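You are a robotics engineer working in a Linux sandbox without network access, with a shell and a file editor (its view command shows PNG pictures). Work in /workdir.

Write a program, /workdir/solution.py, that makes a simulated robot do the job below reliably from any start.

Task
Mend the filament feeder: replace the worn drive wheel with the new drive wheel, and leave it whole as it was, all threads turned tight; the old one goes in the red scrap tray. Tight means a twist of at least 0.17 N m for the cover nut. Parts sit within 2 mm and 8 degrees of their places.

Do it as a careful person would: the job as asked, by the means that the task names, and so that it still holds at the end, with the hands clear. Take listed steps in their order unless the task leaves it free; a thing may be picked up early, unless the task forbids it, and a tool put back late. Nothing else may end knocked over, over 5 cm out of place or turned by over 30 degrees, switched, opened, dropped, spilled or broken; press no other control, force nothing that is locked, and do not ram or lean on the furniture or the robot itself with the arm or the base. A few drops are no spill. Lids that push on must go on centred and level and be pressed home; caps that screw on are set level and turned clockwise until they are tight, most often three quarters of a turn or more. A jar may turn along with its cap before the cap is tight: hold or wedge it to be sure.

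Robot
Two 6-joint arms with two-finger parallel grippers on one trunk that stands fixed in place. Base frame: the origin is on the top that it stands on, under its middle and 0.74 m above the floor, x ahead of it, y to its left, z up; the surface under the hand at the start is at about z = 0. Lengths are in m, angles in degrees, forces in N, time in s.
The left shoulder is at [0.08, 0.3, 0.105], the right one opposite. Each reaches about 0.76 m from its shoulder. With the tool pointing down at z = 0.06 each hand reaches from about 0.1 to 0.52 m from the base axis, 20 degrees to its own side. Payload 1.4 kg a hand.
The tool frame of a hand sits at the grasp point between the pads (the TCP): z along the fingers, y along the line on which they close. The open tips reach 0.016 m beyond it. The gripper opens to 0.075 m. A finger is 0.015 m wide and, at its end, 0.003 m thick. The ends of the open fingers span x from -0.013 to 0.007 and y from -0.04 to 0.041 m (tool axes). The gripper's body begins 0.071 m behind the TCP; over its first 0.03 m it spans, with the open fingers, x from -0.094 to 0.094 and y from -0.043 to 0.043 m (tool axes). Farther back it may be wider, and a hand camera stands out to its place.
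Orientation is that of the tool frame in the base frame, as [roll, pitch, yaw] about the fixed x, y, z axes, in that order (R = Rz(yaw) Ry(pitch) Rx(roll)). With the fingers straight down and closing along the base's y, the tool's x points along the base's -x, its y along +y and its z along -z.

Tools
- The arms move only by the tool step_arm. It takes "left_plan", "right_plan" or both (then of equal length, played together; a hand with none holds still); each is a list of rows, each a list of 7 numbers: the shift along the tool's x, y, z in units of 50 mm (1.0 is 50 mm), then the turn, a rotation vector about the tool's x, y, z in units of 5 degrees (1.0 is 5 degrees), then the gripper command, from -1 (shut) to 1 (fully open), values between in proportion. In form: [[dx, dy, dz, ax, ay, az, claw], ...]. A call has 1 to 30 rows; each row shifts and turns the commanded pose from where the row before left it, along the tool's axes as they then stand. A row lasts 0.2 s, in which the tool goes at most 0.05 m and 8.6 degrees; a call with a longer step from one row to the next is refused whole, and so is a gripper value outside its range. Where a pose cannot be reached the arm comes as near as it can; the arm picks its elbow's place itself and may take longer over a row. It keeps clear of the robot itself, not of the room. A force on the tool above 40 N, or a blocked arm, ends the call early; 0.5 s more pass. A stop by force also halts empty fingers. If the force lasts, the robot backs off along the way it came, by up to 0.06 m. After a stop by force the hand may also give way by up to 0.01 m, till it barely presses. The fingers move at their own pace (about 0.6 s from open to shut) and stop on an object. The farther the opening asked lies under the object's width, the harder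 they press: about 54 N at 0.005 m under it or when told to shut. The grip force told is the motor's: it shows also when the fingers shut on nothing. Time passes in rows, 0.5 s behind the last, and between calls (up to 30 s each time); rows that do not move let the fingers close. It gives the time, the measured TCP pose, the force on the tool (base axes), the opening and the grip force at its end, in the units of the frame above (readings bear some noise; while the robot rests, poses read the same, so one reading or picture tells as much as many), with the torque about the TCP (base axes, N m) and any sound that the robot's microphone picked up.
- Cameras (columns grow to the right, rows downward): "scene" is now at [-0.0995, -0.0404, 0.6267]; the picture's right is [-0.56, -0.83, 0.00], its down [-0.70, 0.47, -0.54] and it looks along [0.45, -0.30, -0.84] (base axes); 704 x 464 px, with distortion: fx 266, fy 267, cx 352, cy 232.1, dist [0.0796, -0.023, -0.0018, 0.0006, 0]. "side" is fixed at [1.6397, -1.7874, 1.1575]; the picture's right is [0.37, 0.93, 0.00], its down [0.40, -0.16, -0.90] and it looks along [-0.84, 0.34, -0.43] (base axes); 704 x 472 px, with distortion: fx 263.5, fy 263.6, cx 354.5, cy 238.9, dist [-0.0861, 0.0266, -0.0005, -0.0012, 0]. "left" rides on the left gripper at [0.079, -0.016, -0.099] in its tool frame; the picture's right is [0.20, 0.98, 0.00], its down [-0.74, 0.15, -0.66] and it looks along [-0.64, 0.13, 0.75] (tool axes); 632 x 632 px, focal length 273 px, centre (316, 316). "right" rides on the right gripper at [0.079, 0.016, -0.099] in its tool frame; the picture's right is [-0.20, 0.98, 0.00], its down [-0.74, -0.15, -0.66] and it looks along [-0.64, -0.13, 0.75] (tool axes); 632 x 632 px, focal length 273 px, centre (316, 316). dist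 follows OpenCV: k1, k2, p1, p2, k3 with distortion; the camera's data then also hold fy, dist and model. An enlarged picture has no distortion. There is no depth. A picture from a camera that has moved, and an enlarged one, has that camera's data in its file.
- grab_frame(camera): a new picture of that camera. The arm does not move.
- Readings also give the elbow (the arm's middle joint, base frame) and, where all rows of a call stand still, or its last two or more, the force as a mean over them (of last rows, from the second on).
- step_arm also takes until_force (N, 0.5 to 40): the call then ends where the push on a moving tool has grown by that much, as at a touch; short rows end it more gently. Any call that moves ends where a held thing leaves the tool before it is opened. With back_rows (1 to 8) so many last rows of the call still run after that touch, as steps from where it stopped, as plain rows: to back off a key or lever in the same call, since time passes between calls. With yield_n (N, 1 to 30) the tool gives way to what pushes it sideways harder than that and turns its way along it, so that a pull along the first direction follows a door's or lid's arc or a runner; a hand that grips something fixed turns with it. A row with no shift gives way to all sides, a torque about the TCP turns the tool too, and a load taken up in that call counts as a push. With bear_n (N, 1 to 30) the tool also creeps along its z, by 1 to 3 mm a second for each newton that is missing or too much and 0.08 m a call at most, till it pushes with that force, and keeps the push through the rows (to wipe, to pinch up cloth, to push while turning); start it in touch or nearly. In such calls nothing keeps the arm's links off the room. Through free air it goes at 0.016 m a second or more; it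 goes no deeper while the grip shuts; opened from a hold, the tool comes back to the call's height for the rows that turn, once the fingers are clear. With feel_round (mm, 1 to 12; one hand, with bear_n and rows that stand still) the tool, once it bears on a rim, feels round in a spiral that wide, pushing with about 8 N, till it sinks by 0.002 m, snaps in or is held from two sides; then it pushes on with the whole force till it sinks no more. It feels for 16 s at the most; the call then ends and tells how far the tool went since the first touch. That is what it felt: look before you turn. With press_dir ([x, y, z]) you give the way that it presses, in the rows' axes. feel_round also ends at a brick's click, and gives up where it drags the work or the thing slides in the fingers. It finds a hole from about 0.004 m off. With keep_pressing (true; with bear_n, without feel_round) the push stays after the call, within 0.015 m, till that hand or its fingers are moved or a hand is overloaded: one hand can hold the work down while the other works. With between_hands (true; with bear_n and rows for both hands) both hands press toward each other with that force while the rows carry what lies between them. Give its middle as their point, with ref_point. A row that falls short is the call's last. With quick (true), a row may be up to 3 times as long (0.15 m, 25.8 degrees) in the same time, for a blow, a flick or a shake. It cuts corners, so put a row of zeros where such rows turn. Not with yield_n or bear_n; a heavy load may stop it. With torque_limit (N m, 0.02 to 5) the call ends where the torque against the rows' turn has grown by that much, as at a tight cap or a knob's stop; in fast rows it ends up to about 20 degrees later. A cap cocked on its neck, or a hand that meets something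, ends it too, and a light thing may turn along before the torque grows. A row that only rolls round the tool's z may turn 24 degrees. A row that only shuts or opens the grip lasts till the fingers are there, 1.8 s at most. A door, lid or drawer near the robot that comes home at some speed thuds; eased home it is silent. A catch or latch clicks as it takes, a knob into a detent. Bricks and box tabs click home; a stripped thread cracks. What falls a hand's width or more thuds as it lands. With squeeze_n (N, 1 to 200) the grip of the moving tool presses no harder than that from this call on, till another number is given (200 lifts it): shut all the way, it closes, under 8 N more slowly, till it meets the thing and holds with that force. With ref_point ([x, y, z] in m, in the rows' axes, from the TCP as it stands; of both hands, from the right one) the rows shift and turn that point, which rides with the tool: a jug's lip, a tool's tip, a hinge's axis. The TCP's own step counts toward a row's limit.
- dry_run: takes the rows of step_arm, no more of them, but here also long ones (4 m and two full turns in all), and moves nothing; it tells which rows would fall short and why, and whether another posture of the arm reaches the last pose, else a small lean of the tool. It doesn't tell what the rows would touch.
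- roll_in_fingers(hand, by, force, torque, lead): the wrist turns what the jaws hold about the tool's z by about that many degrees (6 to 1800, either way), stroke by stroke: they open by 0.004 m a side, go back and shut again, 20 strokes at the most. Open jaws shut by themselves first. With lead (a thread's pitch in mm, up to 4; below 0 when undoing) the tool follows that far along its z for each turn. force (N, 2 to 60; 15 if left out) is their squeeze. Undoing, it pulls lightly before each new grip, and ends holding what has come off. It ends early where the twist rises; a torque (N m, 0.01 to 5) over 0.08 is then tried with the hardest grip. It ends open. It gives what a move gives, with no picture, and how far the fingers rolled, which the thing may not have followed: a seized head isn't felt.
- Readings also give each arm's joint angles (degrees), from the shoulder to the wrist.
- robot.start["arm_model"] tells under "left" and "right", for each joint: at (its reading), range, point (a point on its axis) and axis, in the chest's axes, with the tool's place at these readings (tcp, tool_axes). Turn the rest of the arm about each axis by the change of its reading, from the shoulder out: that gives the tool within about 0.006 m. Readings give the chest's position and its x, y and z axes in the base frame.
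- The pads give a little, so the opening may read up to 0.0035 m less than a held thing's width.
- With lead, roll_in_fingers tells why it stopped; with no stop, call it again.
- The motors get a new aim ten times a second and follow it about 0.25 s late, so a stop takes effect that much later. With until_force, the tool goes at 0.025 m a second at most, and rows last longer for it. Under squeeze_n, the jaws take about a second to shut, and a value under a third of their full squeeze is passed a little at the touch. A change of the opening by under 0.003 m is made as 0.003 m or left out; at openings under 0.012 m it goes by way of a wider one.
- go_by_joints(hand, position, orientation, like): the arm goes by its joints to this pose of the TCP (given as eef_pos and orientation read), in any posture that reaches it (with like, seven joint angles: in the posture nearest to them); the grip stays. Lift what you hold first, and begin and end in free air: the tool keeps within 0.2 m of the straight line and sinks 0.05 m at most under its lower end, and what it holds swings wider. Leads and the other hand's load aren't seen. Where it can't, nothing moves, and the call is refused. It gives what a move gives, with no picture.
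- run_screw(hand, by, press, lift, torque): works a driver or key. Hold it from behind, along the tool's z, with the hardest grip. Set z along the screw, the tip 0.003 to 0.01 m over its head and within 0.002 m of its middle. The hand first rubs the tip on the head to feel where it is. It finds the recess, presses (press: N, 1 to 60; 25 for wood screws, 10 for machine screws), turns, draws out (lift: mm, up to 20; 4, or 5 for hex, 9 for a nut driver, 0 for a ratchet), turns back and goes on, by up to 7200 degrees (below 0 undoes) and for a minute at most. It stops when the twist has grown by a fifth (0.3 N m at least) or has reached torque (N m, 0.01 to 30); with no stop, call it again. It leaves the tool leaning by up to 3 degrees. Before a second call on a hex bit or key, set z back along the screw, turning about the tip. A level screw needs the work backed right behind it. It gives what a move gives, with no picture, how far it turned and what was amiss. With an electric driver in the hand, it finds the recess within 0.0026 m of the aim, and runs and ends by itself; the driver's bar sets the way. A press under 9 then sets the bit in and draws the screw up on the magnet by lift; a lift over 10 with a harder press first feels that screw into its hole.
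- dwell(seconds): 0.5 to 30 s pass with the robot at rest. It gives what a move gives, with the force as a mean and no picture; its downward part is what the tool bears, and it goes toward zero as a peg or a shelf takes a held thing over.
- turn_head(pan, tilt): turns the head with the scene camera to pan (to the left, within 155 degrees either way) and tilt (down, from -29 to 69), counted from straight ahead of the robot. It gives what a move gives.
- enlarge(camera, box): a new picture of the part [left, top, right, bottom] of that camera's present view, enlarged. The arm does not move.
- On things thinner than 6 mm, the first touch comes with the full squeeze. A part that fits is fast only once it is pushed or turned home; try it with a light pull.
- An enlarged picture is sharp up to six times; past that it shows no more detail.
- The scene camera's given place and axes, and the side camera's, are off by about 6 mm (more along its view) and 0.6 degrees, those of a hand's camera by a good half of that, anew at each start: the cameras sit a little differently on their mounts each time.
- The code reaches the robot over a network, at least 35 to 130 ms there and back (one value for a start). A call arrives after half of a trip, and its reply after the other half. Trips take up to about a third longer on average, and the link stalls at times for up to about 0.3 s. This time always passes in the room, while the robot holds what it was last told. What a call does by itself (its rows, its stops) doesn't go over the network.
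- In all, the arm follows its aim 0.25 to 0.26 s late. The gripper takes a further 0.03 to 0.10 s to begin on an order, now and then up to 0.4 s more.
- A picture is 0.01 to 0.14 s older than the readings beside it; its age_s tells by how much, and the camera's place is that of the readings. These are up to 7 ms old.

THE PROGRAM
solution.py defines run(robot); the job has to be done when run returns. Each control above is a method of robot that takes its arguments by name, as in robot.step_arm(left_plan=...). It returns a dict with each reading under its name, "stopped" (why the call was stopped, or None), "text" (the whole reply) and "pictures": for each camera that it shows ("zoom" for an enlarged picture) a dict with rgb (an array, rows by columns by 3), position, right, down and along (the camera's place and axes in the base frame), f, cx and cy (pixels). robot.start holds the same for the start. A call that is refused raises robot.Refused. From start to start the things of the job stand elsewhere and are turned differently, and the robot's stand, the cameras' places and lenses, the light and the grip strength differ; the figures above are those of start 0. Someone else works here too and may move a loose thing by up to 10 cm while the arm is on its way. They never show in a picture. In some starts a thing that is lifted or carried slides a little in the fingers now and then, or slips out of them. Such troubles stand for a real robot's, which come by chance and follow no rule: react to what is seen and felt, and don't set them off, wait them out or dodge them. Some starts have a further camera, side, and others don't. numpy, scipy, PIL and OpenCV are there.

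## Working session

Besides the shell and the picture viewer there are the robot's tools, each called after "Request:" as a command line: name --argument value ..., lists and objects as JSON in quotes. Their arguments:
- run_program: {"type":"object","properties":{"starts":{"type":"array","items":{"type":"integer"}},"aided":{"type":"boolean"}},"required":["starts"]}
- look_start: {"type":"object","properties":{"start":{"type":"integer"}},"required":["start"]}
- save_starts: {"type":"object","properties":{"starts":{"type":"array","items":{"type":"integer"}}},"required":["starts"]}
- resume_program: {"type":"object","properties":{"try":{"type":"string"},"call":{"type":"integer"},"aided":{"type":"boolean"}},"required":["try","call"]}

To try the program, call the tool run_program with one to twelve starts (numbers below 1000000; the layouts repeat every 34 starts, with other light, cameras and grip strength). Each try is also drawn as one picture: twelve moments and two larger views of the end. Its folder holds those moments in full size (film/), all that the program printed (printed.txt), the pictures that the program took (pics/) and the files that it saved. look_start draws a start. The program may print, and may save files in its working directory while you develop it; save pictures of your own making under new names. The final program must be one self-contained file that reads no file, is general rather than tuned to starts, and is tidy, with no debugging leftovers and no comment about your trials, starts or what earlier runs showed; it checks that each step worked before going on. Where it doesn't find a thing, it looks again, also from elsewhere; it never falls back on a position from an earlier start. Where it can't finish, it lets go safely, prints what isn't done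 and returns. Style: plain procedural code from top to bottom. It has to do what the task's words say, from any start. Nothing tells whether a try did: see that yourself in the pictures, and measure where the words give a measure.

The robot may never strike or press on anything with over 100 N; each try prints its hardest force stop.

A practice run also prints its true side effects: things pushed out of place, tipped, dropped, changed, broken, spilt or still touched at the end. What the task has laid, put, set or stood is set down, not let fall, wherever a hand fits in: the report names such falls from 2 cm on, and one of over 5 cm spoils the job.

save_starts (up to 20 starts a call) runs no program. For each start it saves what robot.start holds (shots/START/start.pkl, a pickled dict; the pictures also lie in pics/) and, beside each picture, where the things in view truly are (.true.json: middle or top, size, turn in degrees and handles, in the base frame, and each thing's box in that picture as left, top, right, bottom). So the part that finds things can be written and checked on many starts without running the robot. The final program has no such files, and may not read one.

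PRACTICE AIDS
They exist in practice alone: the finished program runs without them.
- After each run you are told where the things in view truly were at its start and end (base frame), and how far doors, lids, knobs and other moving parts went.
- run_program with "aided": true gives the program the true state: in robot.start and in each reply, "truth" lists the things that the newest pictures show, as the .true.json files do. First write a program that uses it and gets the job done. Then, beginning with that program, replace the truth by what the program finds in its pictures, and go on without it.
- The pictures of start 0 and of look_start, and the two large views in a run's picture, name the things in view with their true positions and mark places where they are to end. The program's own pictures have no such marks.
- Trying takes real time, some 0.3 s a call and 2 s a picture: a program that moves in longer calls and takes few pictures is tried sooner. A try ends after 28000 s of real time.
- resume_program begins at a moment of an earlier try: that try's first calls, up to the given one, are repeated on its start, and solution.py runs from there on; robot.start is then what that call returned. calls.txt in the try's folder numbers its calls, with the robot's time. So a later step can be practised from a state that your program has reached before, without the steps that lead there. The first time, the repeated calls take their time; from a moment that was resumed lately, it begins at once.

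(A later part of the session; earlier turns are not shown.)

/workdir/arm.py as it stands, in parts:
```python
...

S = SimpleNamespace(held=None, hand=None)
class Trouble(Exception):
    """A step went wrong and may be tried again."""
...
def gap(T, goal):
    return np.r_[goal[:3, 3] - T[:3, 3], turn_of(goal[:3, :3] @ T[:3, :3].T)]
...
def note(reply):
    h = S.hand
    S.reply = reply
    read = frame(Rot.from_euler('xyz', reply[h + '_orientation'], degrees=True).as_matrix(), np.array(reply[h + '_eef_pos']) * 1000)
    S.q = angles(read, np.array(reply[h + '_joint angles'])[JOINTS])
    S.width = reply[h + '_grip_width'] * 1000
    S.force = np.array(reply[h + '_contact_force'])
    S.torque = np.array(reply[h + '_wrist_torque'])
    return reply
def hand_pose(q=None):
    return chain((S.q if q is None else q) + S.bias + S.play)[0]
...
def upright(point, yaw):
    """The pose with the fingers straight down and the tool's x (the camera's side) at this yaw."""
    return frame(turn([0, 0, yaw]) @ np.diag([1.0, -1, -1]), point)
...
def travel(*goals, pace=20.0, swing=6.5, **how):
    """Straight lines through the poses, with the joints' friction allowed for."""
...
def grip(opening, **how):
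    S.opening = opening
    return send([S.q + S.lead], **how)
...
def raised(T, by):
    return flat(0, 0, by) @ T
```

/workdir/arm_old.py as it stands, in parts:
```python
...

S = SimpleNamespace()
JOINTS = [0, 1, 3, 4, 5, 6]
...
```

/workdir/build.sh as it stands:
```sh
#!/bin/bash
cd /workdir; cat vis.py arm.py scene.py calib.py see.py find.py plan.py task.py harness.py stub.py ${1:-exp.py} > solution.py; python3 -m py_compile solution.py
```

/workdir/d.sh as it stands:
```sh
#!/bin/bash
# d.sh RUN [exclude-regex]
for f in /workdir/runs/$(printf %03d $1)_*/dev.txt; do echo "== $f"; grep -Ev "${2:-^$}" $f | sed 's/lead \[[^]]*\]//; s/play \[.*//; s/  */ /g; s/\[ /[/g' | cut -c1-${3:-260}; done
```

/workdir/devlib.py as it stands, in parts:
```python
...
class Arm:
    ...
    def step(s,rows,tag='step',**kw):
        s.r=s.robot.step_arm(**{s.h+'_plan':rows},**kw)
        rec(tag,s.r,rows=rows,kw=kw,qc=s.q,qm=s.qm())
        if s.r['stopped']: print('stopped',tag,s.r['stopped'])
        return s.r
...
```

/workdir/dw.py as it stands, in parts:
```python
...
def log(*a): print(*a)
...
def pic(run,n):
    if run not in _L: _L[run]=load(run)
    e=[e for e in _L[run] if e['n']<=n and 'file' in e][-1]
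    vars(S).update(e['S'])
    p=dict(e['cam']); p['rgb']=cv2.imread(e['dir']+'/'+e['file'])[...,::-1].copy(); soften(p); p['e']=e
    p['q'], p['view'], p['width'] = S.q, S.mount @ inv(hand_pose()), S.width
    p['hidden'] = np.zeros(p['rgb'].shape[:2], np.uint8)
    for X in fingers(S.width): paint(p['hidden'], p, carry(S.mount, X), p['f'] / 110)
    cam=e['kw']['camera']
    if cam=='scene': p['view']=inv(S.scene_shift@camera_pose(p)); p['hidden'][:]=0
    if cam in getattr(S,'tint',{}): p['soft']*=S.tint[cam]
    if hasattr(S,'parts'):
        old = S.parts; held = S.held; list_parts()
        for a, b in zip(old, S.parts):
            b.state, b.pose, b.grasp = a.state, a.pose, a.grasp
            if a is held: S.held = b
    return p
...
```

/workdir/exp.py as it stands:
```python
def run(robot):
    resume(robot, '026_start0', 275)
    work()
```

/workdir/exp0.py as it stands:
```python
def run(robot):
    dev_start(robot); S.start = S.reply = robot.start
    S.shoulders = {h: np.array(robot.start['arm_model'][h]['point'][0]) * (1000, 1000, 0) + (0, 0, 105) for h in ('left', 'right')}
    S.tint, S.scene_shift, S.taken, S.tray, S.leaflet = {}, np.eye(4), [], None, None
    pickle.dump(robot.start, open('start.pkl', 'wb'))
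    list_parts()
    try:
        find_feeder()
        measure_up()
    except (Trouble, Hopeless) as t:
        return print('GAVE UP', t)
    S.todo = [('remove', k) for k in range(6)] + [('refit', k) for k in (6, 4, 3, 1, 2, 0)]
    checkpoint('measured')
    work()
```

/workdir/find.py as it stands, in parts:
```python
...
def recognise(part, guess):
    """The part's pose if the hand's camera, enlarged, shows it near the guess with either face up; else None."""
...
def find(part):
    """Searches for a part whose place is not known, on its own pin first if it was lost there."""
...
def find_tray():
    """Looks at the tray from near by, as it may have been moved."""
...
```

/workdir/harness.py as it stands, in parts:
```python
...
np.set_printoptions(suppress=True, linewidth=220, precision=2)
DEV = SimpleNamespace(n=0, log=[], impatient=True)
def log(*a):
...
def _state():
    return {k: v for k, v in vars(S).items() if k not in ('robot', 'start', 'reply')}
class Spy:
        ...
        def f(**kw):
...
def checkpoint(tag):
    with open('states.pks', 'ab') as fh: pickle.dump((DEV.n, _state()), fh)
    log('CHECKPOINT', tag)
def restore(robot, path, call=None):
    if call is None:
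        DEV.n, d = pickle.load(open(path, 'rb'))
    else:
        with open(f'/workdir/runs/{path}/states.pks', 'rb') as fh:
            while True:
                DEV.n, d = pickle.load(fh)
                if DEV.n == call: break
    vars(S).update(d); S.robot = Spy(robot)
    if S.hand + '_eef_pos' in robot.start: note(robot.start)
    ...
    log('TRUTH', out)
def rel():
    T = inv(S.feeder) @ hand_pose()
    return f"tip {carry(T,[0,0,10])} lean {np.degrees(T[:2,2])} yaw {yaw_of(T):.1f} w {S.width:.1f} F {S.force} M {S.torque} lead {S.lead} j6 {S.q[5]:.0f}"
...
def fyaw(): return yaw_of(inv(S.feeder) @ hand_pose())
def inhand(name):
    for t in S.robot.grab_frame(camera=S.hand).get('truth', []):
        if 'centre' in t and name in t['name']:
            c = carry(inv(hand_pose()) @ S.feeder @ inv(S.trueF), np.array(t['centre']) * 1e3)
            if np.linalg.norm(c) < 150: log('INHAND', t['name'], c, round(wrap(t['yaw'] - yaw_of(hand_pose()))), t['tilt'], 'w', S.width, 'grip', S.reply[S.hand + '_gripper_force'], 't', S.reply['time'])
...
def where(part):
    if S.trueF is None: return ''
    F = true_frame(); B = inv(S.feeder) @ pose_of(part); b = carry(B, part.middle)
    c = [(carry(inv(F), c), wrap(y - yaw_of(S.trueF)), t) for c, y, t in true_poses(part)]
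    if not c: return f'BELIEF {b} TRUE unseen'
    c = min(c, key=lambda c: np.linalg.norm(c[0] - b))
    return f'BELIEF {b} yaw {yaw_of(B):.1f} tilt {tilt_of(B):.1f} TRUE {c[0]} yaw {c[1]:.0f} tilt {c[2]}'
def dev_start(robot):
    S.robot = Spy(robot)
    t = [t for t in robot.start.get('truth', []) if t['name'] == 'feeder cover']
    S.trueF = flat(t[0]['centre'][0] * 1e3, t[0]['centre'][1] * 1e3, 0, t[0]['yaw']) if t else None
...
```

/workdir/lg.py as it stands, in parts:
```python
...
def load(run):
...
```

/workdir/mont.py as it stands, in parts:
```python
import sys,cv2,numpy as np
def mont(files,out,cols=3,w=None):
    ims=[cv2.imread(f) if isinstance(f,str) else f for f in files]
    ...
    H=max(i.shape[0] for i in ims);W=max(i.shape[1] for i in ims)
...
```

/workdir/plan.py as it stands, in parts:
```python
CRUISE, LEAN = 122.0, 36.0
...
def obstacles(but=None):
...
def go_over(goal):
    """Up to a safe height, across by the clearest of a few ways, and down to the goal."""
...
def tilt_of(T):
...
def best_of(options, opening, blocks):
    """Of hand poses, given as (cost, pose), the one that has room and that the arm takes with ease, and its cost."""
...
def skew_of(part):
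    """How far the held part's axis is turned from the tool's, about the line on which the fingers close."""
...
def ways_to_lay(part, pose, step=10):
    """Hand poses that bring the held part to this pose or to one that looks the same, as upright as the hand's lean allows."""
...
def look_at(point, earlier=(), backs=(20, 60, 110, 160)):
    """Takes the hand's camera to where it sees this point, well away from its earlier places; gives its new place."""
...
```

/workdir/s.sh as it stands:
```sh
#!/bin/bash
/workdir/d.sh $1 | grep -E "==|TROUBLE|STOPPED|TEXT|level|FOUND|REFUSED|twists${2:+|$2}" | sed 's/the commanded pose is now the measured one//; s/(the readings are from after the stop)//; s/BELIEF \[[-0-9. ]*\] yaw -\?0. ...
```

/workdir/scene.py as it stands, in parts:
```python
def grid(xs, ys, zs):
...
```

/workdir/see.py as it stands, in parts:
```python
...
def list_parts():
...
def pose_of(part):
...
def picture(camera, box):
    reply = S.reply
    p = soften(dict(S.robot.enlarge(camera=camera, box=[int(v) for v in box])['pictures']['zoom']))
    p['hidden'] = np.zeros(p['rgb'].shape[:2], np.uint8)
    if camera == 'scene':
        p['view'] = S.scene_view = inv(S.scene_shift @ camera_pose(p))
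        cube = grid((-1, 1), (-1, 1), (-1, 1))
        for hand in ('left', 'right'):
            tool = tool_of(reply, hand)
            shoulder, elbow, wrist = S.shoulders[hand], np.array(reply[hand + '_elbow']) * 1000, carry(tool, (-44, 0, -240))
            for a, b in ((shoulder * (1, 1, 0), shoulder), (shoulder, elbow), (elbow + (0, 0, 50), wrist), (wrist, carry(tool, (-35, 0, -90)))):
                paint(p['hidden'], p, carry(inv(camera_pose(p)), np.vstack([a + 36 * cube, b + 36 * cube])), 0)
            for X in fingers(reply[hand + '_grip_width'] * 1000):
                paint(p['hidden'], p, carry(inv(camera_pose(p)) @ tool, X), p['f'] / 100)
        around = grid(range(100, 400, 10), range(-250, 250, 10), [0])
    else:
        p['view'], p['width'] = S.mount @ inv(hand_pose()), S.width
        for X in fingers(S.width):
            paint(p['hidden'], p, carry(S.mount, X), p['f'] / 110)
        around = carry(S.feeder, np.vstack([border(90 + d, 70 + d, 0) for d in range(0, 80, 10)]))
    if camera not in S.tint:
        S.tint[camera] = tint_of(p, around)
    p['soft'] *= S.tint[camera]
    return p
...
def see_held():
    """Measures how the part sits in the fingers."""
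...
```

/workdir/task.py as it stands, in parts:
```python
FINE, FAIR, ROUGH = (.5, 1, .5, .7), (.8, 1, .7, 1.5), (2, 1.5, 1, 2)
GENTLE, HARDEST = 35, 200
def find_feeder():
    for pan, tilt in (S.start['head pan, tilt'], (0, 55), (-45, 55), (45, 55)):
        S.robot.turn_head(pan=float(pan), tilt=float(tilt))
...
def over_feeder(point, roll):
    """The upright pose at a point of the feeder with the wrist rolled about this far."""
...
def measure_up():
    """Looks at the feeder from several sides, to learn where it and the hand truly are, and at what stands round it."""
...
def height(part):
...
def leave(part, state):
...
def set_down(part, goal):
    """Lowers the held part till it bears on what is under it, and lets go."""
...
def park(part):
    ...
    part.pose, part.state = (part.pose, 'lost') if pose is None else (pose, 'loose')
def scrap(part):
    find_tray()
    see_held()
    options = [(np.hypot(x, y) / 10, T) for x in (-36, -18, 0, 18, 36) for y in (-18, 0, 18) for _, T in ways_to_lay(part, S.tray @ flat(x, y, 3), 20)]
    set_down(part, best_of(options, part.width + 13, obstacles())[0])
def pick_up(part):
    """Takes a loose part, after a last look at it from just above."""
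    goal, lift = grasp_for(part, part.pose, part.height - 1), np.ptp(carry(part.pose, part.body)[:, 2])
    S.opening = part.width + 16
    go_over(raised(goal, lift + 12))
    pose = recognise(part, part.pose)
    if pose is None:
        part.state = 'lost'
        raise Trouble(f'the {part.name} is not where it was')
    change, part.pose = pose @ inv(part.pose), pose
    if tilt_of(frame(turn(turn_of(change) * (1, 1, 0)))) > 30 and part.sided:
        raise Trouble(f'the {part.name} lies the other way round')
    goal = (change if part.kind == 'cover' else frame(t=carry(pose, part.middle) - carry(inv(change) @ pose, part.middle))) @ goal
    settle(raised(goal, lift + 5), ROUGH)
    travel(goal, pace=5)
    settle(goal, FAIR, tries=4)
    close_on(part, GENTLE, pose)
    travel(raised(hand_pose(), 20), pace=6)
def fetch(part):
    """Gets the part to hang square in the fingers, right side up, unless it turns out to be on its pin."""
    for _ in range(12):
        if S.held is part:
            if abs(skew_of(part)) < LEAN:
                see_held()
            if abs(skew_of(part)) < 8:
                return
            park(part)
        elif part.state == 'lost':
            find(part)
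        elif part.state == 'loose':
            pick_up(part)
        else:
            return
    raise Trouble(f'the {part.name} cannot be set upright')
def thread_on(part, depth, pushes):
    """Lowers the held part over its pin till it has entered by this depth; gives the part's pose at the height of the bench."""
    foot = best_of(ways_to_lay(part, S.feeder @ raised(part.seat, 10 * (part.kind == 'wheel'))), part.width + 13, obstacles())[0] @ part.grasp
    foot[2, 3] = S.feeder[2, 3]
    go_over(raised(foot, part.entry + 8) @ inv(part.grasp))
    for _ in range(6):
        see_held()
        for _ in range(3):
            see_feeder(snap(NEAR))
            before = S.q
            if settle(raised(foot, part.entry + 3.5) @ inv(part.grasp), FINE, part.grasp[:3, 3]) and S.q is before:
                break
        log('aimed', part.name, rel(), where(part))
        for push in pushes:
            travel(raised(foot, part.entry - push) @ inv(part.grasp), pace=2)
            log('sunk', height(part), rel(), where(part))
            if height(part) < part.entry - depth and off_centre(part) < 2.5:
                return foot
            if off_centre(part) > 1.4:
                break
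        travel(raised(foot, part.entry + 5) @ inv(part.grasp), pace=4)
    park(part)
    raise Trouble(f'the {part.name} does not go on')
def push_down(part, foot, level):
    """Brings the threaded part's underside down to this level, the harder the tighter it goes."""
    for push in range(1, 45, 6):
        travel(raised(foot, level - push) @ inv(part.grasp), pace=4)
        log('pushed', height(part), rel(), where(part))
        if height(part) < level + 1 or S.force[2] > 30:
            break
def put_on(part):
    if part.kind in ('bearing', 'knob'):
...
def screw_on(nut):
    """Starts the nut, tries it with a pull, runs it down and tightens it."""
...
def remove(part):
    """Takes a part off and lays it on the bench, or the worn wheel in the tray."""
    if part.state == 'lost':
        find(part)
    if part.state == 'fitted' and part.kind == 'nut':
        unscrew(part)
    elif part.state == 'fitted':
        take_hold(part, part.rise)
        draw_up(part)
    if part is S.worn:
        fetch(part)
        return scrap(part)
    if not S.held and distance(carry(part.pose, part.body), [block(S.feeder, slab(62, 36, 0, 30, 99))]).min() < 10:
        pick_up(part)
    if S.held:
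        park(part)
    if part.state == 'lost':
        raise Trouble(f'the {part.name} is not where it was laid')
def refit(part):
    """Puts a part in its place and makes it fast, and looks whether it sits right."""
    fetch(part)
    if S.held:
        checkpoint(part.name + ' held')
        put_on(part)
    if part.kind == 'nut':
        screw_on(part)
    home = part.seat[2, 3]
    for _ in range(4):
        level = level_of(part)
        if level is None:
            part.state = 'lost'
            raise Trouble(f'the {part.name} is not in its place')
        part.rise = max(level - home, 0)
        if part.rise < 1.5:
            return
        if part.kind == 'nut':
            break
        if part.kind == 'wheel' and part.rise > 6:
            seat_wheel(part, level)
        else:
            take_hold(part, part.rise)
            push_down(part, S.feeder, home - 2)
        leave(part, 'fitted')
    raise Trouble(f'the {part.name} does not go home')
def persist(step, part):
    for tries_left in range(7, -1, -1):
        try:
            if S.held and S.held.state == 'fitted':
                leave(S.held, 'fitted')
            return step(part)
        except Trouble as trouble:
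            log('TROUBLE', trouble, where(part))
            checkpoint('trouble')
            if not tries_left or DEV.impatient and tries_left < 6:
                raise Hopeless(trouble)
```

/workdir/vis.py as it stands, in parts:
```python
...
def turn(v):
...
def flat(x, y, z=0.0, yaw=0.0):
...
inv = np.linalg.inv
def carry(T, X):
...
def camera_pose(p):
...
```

```bash
cd /workdir && python3 - <<'E'
s=open('arm.py').read()
s=s.replace("S = SimpleNamespace(held=None, hand=None)","S = SimpleNamespace()")
s=s.replace("""    S.torque = np.array(reply[h + '_wrist_torque'])
""","""    S.torque = np.array(reply[h + '_wrist_torque'])
    S.heard += str(reply.get('heard', ''))
""")
open('arm.py','w').write(s)
s=open('see.py').read()
s=s.replace("inv(S.scene_shift @ camera_pose(p))","inv(camera_pose(p))").replace("carry(inv(camera_pose(p)), np.vstack","carry(p['view'], np.vstack").replace("carry(inv(camera_pose(p)) @ tool, X)","carry(p['view'] @ tool, X)")
open('see.py','w').write(s)
s=open('dw.py').read().replace("S.scene_shift@","")
open('dw.py','w').write(s)
s=open('task.py').read()
s=s.replace('''def fetch(part):
    """Gets the part to hang square in the fingers, right side up, unless it turns out to be on its pin."""''','''def fetch(part, skew=8):
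    """Gets the part to hang square in the fingers, right side up, unless it turns out to be on its pin."""''').replace("            if abs(skew_of(part)) < 8:","            if abs(skew_of(part)) < skew:")
a=s.index("def scrap(part):"); b=s.index("def pick_up(part):")
s=s[:a]+s[b:]
s=s.replace('''def thread_on(part, depth''','''def lies_in_tray(part):
    x, y, z = np.abs(carry(inv(S.tray) @ part.pose, part.middle))
    return part is not S.held and x < 66 and y < 46 and z < 24
def scrap(part):
    """Lays the part in the tray unless it is there, and looks at it there."""
    if part.state == 'lost':
        find(part)
        find_tray()
    if not lies_in_tray(part):
        fetch(part, LEAN)
        find_tray()
        see_held()
        options = [(np.hypot(x, y) / 10, T) for x, y, z in grid(range(-36, 37, 18), (-18, 0, 18), [3])
                   for _, T in ways_to_lay(part, S.tray @ flat(x, y, z), 20)]
        set_down(part, best_of(options, part.width + 13, obstacles())[0])
    look_at(carry(part.pose, (0, 0, 20)), backs=(-15, 15))
    if recognise(part, part.pose) is None:
        part.state = 'lost'
        raise Trouble(f'the {part.name} is not in the tray')
def thread_on(part, depth''')
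s=s.replace('''    if part is S.worn:
        fetch(part)
        return scrap(part)''','''    if part is S.worn:
        return scrap(part)''')
s=s.replace('''    """Brings the threaded part's underside down to this level, the harder the tighter it goes."""
    for push in range(1, 45, 6):''','''    """Brings the threaded part's underside down to this level, the harder the tighter it goes."""
    S.heard = ''
    for push in range(1, 45, 6):''').replace("        if height(part) < level + 1 or S.force[2] > 30:\n            break\n",'''        if height(part) < level + 1 or S.force[2] > 30 or 'snap' in S.heard:
            break
def press_home(knob):
    """Presses on the knob with the fingertips till it snaps on."""
    top = over_feeder(carry(knob.seat, (0, 0, knob.height + 16)), 0)
    grip(13)
    go_over(raised(top, 5))
    for push in range(10, 70, 8):
        travel(raised(top, -push), pace=4)
        log('pressed', rel(), where(knob))
        if S.force[2] > 31 or 'snap' in S.heard:
            break
    travel(raised(top, 12), pace=6)
    grip(knob.width + 13)
''')
s=s.replace('''        screw_on(part)
    home =''','''        screw_on(part)
    if part is S.knob and 'snap' not in S.heard:
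        press_home(part)
    home =''')
s=s.replace("range(7, -1, -1)","reversed(range(TRIES))").replace("if not tries_left or DEV.impatient and tries_left < 6:","if not tries_left:").replace("GENTLE, HARDEST = 35, 200\n","GENTLE, HARDEST = 35, 200\nTRIES = 8\n")
open('task.py','w').write(s)
open('main.py','w').write('''def withdraw():
    """Takes the open hand away from the feeder and the tray."""
    grip(75)
    poses = [upright(S.shoulders[S.hand] + turn([0, 0, bearing]) @ (230, 0, 35), bearing + 180) for bearing in range(-45, 46, 15)]
    room = [min(np.linalg.norm(gap(T, thing)[:2]) for thing in (S.feeder, S.tray) if thing is not None) for T in poses]
    go_over(best_of([(-min(r, 200) / 10, T) for r, T in zip(room, poses)], 75, obstacles())[0])
def let_go_safely():
    """Sets down what the hand holds, leaving it on its pin if it is on one, and draws back."""
    for _ in range(3):
        try:
            if S.held and S.held.state == 'fitted':
                leave(S.held, 'fitted')
            elif S.held:
                park(S.held)
            return withdraw()
        except (Trouble, S.robot.Refused) as trouble:
            print(f'While drawing back: {trouble}.')
def begin(robot):
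    vars(S).clear()
    S.robot, S.start, S.reply = robot, robot.start, robot.start
    S.hand = S.held = S.tray = S.leaflet = None
    S.tint, S.heard = {}, ''
    S.shoulders = {hand: np.array(arm['point'][0]) * (1000, 1000, 0) + (0, 0, 105) for hand, arm in robot.start['arm_model'].items()}
    list_parts()
    S.todo = [(remove, part) for part in (S.knob, *S.nuts, S.cover, S.bearing, S.worn)]
    S.todo += [(refit, part) for part in (S.new, S.bearing, S.cover, *S.nuts, S.knob)] + [(scrap, S.worn)]
def run(robot):
    begin(robot)
    try:
        find_feeder()
        measure_up()
        while S.todo:
            checkpoint('next')
            persist(*S.todo[0])
            del S.todo[0]
        print('The feeder is mended and the worn wheel is in the scrap tray.')
    except (Trouble, Hopeless, robot.Refused) as reason:
        print(f'Stopped, as {reason}. Not done:', ', '.join(f'{step.__name__} the {part.name}' for step, part in S.todo))
    if S.hand:
        let_go_safely()
''')
E
python3 - <<'E'
import pickle
s=pickle.load(open('/workdir/shots/3/start.pkl','rb')); print(s['arm_model'].keys(), [k for k in s])
E
```

```text
dict_keys(['left', 'right']) ['stopped', 'text', 'time', 'left_eef_pos', 'left_orientation', 'left_contact_force', 'left_wrist_torque', 'left_grip_width', 'left_gripper_force', 'left_joint angles', 'left_elbow', 'right_eef_pos', 'right_orientation', 'right_contact_force', 'right_wrist_torque', 'right_grip_width', 'right_gripper_force', 'right_joint angles', 'right_elbow', 'chest position', 'chest axes', 'head pan, tilt', 'pictures', 'arm_model']
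```

```bash
cd /workdir && python3 - <<'E'
s=open('harness.py').read()
s=s.replace("DEV = SimpleNamespace(n=0, log=[], impatient=True)","DEV = SimpleNamespace(n=0, trueF=None)\nTRIES = 5")
s=s.replace("""    return {k: v for k, v in vars(S).items() if k not in ('robot', 'start', 'reply')}""","""    d = {k: v for k, v in vars(S).items() if k not in ('robot', 'start', 'reply')}
    d['todo'] = [(f.__name__, [q is p for q in S.parts].index(True)) for f, p in S.todo]
    return d""")
a=s.index("def restore("); b=s.index("def rel():")
s=s[:a]+s[b:]
a=s.index("def inhand("); b=s.index("NAMES = ")
s=s[:a]+s[b:]
s=s.replace("S.trueF","DEV.trueF")
s=s.replace("    if DEV.trueF is None: return ''\n","    if pose_of(part) is None: return ''\n    if DEV.trueF is None: return f'BELIEF {carry(inv(S.feeder) @ pose_of(part), part.middle)} tilt {tilt_of(pose_of(part)):.0f}'\n")
a=s.index("def dev_start(")
s=s[:a]+'''real_run = run
def run(robot):
    t = [t for t in robot.start.get('truth', []) if t['name'] == 'feeder cover']
    DEV.trueF = flat(t[0]['centre'][0] * 1e3, t[0]['centre'][1] * 1e3, 0, t[0]['yaw']) if t else None
    pickle.dump(robot.start, open('start.pkl', 'wb'))
    real_run(Spy(robot))
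    log('END', S.reply['time'], len(S.todo))
def resume(robot, run, call):
    import json
    with open(f'/workdir/runs/{run}/states.pks', 'rb') as fh:
        while True:
            DEV.n, d = pickle.load(fh)
            if DEV.n == call: break
    S.heard = ''
    vars(S).update(d); S.robot = Spy(robot)
    if S.hand + '_eef_pos' in robot.start: note(robot.start)
    else: note(S.robot.dwell(seconds=.5))
    S.start = pickle.load(open(f'/workdir/runs/{run}/start.pkl', 'rb')); pickle.dump(S.start, open('start.pkl', 'wb'))
    old = S.parts; held = S.held; list_parts()
    for a, b in zip(old, S.parts):
        b.state, b.pose, b.grasp, b.rise = a.state, a.pose, a.grasp, getattr(a, 'rise', 0)
        if a is held: S.held = b
    S.todo = [(globals()[f], S.parts[k]) for f, k in S.todo]
    if 'truth' in robot.start:
        tr = json.load(open(f'/workdir/shots/{int(run.split("start")[1]) % 34}/pics/000_scene.true.json'))
        t = [t for t in (tr if isinstance(tr, list) else tr['things']) if t['name'] == 'feeder cover']
        DEV.trueF = flat(t[0]['centre'][0] * 1e3, t[0]['centre'][1] * 1e3, 0, t[0]['yaw']) if t else S.feeder
def work():
    for name in ('begin', 'find_feeder', 'measure_up'): globals()[name] = lambda *a: None
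    real_run(S.robot)
    log('END', S.reply['time'], len(S.todo))
'''
open('harness.py','w').write(s)
open('exp0.py','w').write('')
open('build.sh','w').write('''#!/bin/bash
cd /workdir; cat vis.py arm.py scene.py calib.py see.py find.py plan.py task.py main.py harness.py ${1:-exp0.py} > solution.py; python3 -m py_compile solution.py; python3 -m pyflakes solution.py 2>/dev/null | grep -v "redefinition"; true
''')
open('r.sh','w').write('''#!/bin/bash
# r.sh 027_start0 CALL : build a resume program
cd /workdir; printf "def run(robot):\\n    resume(robot, '$1', $2)\\n    work()\\n" > exp.py; ./build.sh exp.py
''')
open('s.sh','w').write('''#!/bin/bash
for d in /workdir/runs/$(printf %03d $1)_*; do echo "== $(basename $d): $(tail -n 3 $d/printed.txt | cut -c1-200)"; grep -E "TROUBLE|STOPPED|thud|crack|FOUND|REFUSED|END${2:+|$2}" $d/dev.txt | sed 's/lead \\[[^]]*\\]//; s/  */ /g; s/\\[ /[/g; s/the commanded pose is now the measured one//; s/(the readings are from after the stop)//' | cut -c1-${3:-170}; done
''')
E
chmod +x r.sh; rm -f stub.py; ./build.sh; python3 -m pyflakes --version; df -h /workdir | tail -1; du -sh runs
```

```text
/dev/vda        252G  3.7G   78G   5% /
2.2G	runs
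python3.13: No module named pyflakes
```

Request:
run_program --starts '[38,39,40,41]'

```text
start 38: the program crashed; ended at 636 s after 284 calls; force stops 0; side effects: feeder worn is still touched; picture: runs/028_start38/film.png
truly, at the start (base frame, m): new drive wheel middle [0.399, -0.126, 0.009], turned 8.0 degrees; feeder cover middle [0.377, -0.199, 0.074], turned -35.0 degrees; cover nut middle [0.339, -0.173, 0.085], turned -35.0 degrees; cover nut middle [0.414, -0.226, 0.085], turned -35.0 degrees; feed knob middle [0.377, -0.199, 0.089], turned -35.0 degrees; worn drive wheel middle [0.377, -0.199, 0.051], turned -35.0 degrees; red scrap tray top [0.486, -0.306, 0.003], turned -37.0 degrees; red scrap tray middle [0.486, -0.306, 0.015], turned -37.0 degrees; masking tape middle [0.166, 0.407, 0.013], turned -35.0 degrees; leaflet middle [0.552, 0.067, 0.133], turned -29.0 degrees
truly, at the end (base frame, m): new drive wheel middle [0.399, -0.126, 0.009], turned 8.0 degrees; ball bearing middle [0.253, -0.246, 0.005], turned -35.0 degrees; feeder cover middle [0.306, -0.052, 0.004], turned 10.0 degrees; cover nut middle [0.267, -0.126, 0.006], turned -15.0 degrees; cover nut middle [0.358, -0.347, 0.006], turned -174.0 degrees; feed knob middle [0.313, -0.288, 0.008], turned -79.0 degrees; worn drive wheel middle [0.376, -0.199, 0.104], turned -35.0 degrees; red scrap tray top [0.486, -0.306, 0.003], turned -37.0 degrees; red scrap tray middle [0.486, -0.306, 0.015], turned -37.0 degrees; masking tape middle [0.166, 0.407, 0.013], turned -35.0 degrees; leaflet middle [0.552, 0.067, 0.133], turned -29.0 degrees
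Traceback (most recent call last):
  File "solution.py", line 1277, in run
    real_run(Spy(robot))
    ~~~~~~~~^^^^^^^^^^^^
  File "solution.py", line 1208, in run
    persist(*S.todo[0])
    ~~~~~~~^^^^^^^^^^^^
  File "solution.py", line 1169, in persist
    return step(part)
  File "solution.py", line 1129, in remove
    return scrap(part)
  File "solution.py", line 1017, in scrap
    if not lies_in_tray(part):
           ~~~~~~~~~~~~^^^^^^
  File "solution.py", line 1010, in lies_in_tray
    x, y, z = np.abs(carry(inv(S.tray) @ part.pose, part.middle))
                           ~~~~~~~~~~~~^~~~~~~~~~~
ValueError: matmul: Input operand 1 does not have enough dimensions (has 0, gufunc core with signature (n?,k),(k,m?)->(n?,m?) requires 1)

start 39: the program crashed; ended at 770 s after 366 calls; force stops 2, the hardest at 41 N; side effects: feeder worn is still touched; picture: runs/028_start39/film.png
truly, at the start (base frame, m): new drive wheel middle [0.48, -0.178, 0.009], turned -28.0 degrees; feeder cover middle [0.368, -0.195, 0.074], turned 148.0 degrees; cover nut middle [0.407, -0.219, 0.085], turned 148.0 degrees; cover nut middle [0.329, -0.171, 0.085], turned 148.0 degrees; feed knob middle [0.368, -0.195, 0.089], turned 148.0 degrees; worn drive wheel middle [0.368, -0.195, 0.051], turned 148.0 degrees; red scrap tray top [0.238, -0.079, 0.003], turned -51.0 degrees; leaflet middle [0.313, -0.495, 0.133], turned 157.0 degrees; red scrap tray middle [0.238, -0.079, 0.015], turned -51.0 degrees
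truly, at the end (base frame, m): new drive wheel middle [0.48, -0.178, 0.009], turned -28.0 degrees; ball bearing middle [0.193, -0.214, 0.005], turned -175.0 degrees; feeder cover middle [0.256, 0.085, 0.004], turned 145.0 degrees; cover nut middle [0.315, -0.009, 0.006], turned 48.0 degrees; cover nut middle [0.103, -0.118, 0.006], turned -162.0 degrees; feed knob middle [0.366, -0.066, 0.008], turned 148.0 degrees; worn drive wheel middle [0.362, -0.189, 0.102], turned 145.0 degrees; red scrap tray top [0.238, -0.079, 0.003], turned -51.0 degrees; red scrap tray middle [0.238, -0.079, 0.015], turned -51.0 degrees; leaflet middle [0.313, -0.495, 0.133], turned 157.0 degrees
Traceback (most recent call last):
  File "solution.py", line 1277, in run
    real_run(Spy(robot))
    ~~~~~~~~^^^^^^^^^^^^
  File "solution.py", line 1208, in run
    persist(*S.todo[0])
    ~~~~~~~^^^^^^^^^^^^
  File "solution.py", line 1169, in persist
    return step(part)
  File "solution.py", line 1129, in remove
    return scrap(part)
  File "solution.py", line 1017, in scrap
    if not lies_in_tray(part):
           ~~~~~~~~~~~~^^^^^^
  File "solution.py", line 1010, in lies_in_tray
    x, y, z = np.abs(carry(inv(S.tray) @ part.pose, part.middle))
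                           ~~~~~~~~~~~~^~~~~~~~~~~
ValueError: matmul: Input operand 1 does not have enough dimensions (has 0, gufunc core with signature (n?,k),(k,m?)->(n?,m?) requires 1)

start 40: the program crashed; ended at 649 s after 273 calls; force stops 0; side effects: feeder worn is still touched; picture: runs/028_start40/film.png
truly, at the start (base frame, m): new drive wheel middle [0.414, -0.46, 0.009], turned 122.0 degrees; feeder cover middle [0.313, -0.211, 0.074], turned -48.0 degrees; cover nut middle [0.282, -0.177, 0.085], turned -48.0 degrees; cover nut middle [0.344, -0.245, 0.085], turned -48.0 degrees; feed knob middle [0.313, -0.211, 0.089], turned -48.0 degrees; red scrap tray top [0.502, -0.304, 0.003], turned -53.0 degrees; red scrap tray middle [0.502, -0.304, 0.015], turned -53.0 degrees; masking tape middle [0.245, 0.426, 0.013], turned -48.0 degrees; leaflet middle [0.483, -0.005, 0.133], turned -49.0 degrees
truly, at the end (base frame, m): new drive wheel middle [0.414, -0.46, 0.009], turned 122.0 degrees; ball bearing middle [0.37, -0.115, 0.005], turned -48.0 degrees; feeder cover middle [0.261, -0.067, 0.004], turned -3.0 degrees; cover nut middle [0.206, -0.132, 0.006], turned 13.0 degrees; cover nut middle [0.369, -0.341, 0.006], turned -48.0 degrees; feed knob middle [0.27, -0.328, 0.008], turned -93.0 degrees; worn drive wheel middle [0.313, -0.211, 0.107], turned -48.0 degrees; red scrap tray top [0.502, -0.304, 0.003], turned -53.0 degrees; masking tape middle [0.245, 0.426, 0.013], turned -48.0 degrees; red scrap tray middle [0.502, -0.304, 0.015], turned -53.0 degrees; leaflet middle [0.483, -0.005, 0.133], turned -49.0 degrees
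Traceback (most recent call last):
  File "solution.py", line 1277, in run
    real_run(Spy(robot))
    ~~~~~~~~^^^^^^^^^^^^
  File "solution.py", line 1208, in run
    persist(*S.todo[0])
    ~~~~~~~^^^^^^^^^^^^
  File "solution.py", line 1169, in persist
    return step(part)
  File "solution.py", line 1129, in remove
    return scrap(part)
  File "solution.py", line 1017, in scrap
    if not lies_in_tray(part):
           ~~~~~~~~~~~~^^^^^^
  File "solution.py", line 1010, in lies_in_tray
    x, y, z = np.abs(carry(inv(S.tray) @ part.pose, part.middle))
                           ~~~~~~~~~~~~^~~~~~~~~~~
ValueError: matmul: Input operand 1 does not have enough dimensions (has 0, gufunc core with signature (n?,k),(k,m?)->(n?,m?) requires 1)

start 41: the program crashed; ended at 658 s after 292 calls; force stops 0; side effects: feeder worn is still touched; picture: runs/028_start41/film.png
truly, at the start (base frame, m): new drive wheel middle [0.171, 0.21, 0.009], turned -132.0 degrees; feeder cover middle [0.296, 0.201, 0.074], turned -120.0 degrees; cover nut middle [0.319, 0.241, 0.085], turned -120.0 degrees; cover nut middle [0.273, 0.161, 0.085], turned -120.0 degrees; feed knob middle [0.296, 0.201, 0.089], turned -120.0 degrees; red scrap tray top [0.187, -0.015, 0.003], turned 53.0 degrees; notepad middle [0.362, -0.381, 0.004], turned -32.0 degrees; leaflet middle [0.565, 0.078, 0.133], turned -133.0 degrees; red scrap tray middle [0.187, -0.015, 0.015], turned 53.0 degrees; pen pot middle [0.223, -0.671, 0.049], turned -120.0 degrees
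truly, at the end (base frame, m): new drive wheel middle [0.171, 0.21, 0.009], turned -132.0 degrees; ball bearing middle [0.411, 0.186, 0.005], turned -120.0 degrees; feeder cover middle [0.243, 0.326, 0.004], turned -120.0 degrees; cover nut middle [0.334, 0.317, 0.006], turned -70.0 degrees; cover nut middle [0.317, 0.05, 0.006], turned -174.0 degrees; feed knob middle [0.377, 0.127, 0.008], turned 150.0 degrees; worn drive wheel middle [0.295, 0.201, 0.105], turned -120.0 degrees; red scrap tray top [0.187, -0.015, 0.003], turned 53.0 degrees; notepad middle [0.362, -0.381, 0.004], turned -32.0 degrees; red scrap tray middle [0.187, -0.015, 0.015], turned 53.0 degrees; leaflet middle [0.565, 0.078, 0.133], turned -133.0 degrees; pen pot middle [0.223, -0.671, 0.049], turned -120.0 degrees
Traceback (most recent call last):
  File "solution.py", line 1277, in run
    real_run(Spy(robot))
    ~~~~~~~~^^^^^^^^^^^^
  File "solution.py", line 1208, in run
    persist(*S.todo[0])
    ~~~~~~~^^^^^^^^^^^^
  File "solution.py", line 1169, in persist
    return step(part)
  File "solution.py", line 1129, in remove
    return scrap(part)
  File "solution.py", line 1017, in scrap
    if not lies_in_tray(part):
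           ~~~~~~~~~~~~^^^^^^
  File "solution.py", line 1010, in lies_in_tray
    x, y, z = np.abs(carry(inv(S.tray) @ part.pose, part.middle))
                           ~~~~~~~~~~~~^~~~~~~~~~~
ValueError: matmul: Input operand 1 does not have enough dimensions (has 0, gufunc core with signature (n?,k),(k,m?)->(n?,m?) requires 1)
```

```bash
cd /workdir && sed -i 's/x, y, z = np.abs(carry(inv(S.tray) @ part.pose, part.middle))/x, y, z = np.abs(carry(inv(S.tray) @ pose_of(part), part.middle))/' task.py && ./s.sh 28 "tray|spot"
```

```text
== 028_start38:     x, y, z = np.abs(carry(inv(S.tray) @ part.pose, part.middle))
                           ~~~~~~~~~~~~^~~~~~~~~~~
ValueError: matmul: Input operand 1 does not have enough dimensions (has 0, gufunc core with signature (n?,k),(k,m?)->(n?,m?) requires 1)
[22] tray 0.85 [500. -312. 0.] 138.0 leaflet 0.96 [500.96 -8.13 -0.23] -25.0
[25] tray 0.93 [496. -316. 0.] 141.0
[33] FOUND new wheel BELIEF [21.92 -72.53 9.33] tilt 0
[43] spot feed knob 14.22 [0. 108. 0.]
[136] spot cover nut 15.2 [-72. 132. 0.]
[228] spot cover nut 11.62 [132. 0. 0.]
[246] spot cover 17.35 [144. -84. 0.]
[266] spot bearing 15.11 [72. 108. 0.]
== 028_start39:     x, y, z = np.abs(carry(inv(S.tray) @ part.pose, part.middle))
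                           ~~~~~~~~~~~~^~~~~~~~~~~
ValueError: matmul: Input operand 1 does not have enough dimensions (has 0, gufunc core with signature (n?,k),(k,m?)->(n?,m?) requires 1)
[22] tray 0.99 [244. -84. 0.] 132.0 leaflet 0.67 [203.84 -297.77 -0.23] -130.0
[24] tray 0.97 [244. -80. 0.] 129.0
[38] FOUND new wheel BELIEF [-85.18 -74.58 8.42] tilt 0
[52] spot feed knob 19.37 [72. -108. 0.]
[161] spot cover nut 34.41 [144. -132. 0.]
[255] spot cover nut 32.14 [264. 72. 0.]
[273] spot cover 40.7 [252. -156. 0.]
[274] STOPPED step_arm stopped in row 25 (right hand): the held thing left the tool; 
[274] TROUBLE the cover left the fingers BELIEF [251.47 -155.42 24.44] tilt 0
[281] FOUND cover BELIEF [245.42 -175.86 6.11] tilt 0
[295] STOPPED step_arm stopped in row 2 (right hand): the force on the tool passed its limit at 41 N ; 
[295] TROUBLE the hand met something BELIEF [0. 0. 64.5] tilt 0
[319] spot bearing 52.42 [144. 108. 0.]
[325] TROUBLE the bearing is not where it was laid BELIEF [142.85 106.08 7.93] tilt 1
[332] FOUND bearing BELIEF [138.14 107.89 4.89] tilt 0
[347] STOPPED step_arm stopped in row 1 (right hand): the force on the tool passed its limit at 40 N ; 
[347] TROUBLE the hand met something BELIEF [0. 0. 51.] tilt 0
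== 028_start40:     x, y, z = np.abs(carry(inv(S.tray) @ part.pose, part.middle))
                           ~~~~~~~~~~~~^~~~~~~~~~~
ValueError: matmul: Input operand 1 does not have enough dimensions (has 0, gufunc core with signature (n?,k),(k,m?)->(n?,m?) requires 1)
[22] tray 0.86 [508. -296. 0.] 126.0 leaflet 0.96 [417.99 -69.29 -0.23] -50.0
[25] tray 0.99 [504. -300. 0.] 123.0
[33] FOUND new wheel BELIEF [-252.83 91.81 9.71] tilt 0
[44] spot feed knob 15.93 [-60. 108. 0.]
[128] spot cover nut 13.0 [-132. 48. 0.]
[226] spot cover nut 13.8 [132. 24. 0.]
[242] spot cover 16.35 [144. -60. 0.]
[259] spot bearing 15.96 [36. -108. 0.]
== 028_start41:     x, y, z = np.abs(carry(inv(S.tray) @ part.pose, part.middle))
                           ~~~~~~~~~~~~^~~~~~~~~~~
ValueError: matmul: Input operand 1 does not have enough dimensions (has 0, gufunc core with signature (n?,k),(k,m?)->(n?,m?) requires 1)
[22] tray 1.0 [176. -20. 0.] 54.0 leaflet 0.93 [471.84 142.23 -0.23] -130.0
[24] tray 1.0 [184. -16. 0.] 54.0
[32] FOUND new wheel BELIEF [-53.01 112.39 7.41] tilt 0
[42] spot feed knob 19.5 [-24. -108. 0.]
[146] spot cover nut 15.63 [-120. -96. 0.]
[240] spot cover nut 14.74 [120. 24. 0.]
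[260] spot cover 22.95 [84. 108. 0.]
[278] spot bearing 19.76 [48. -108. 0.]
```

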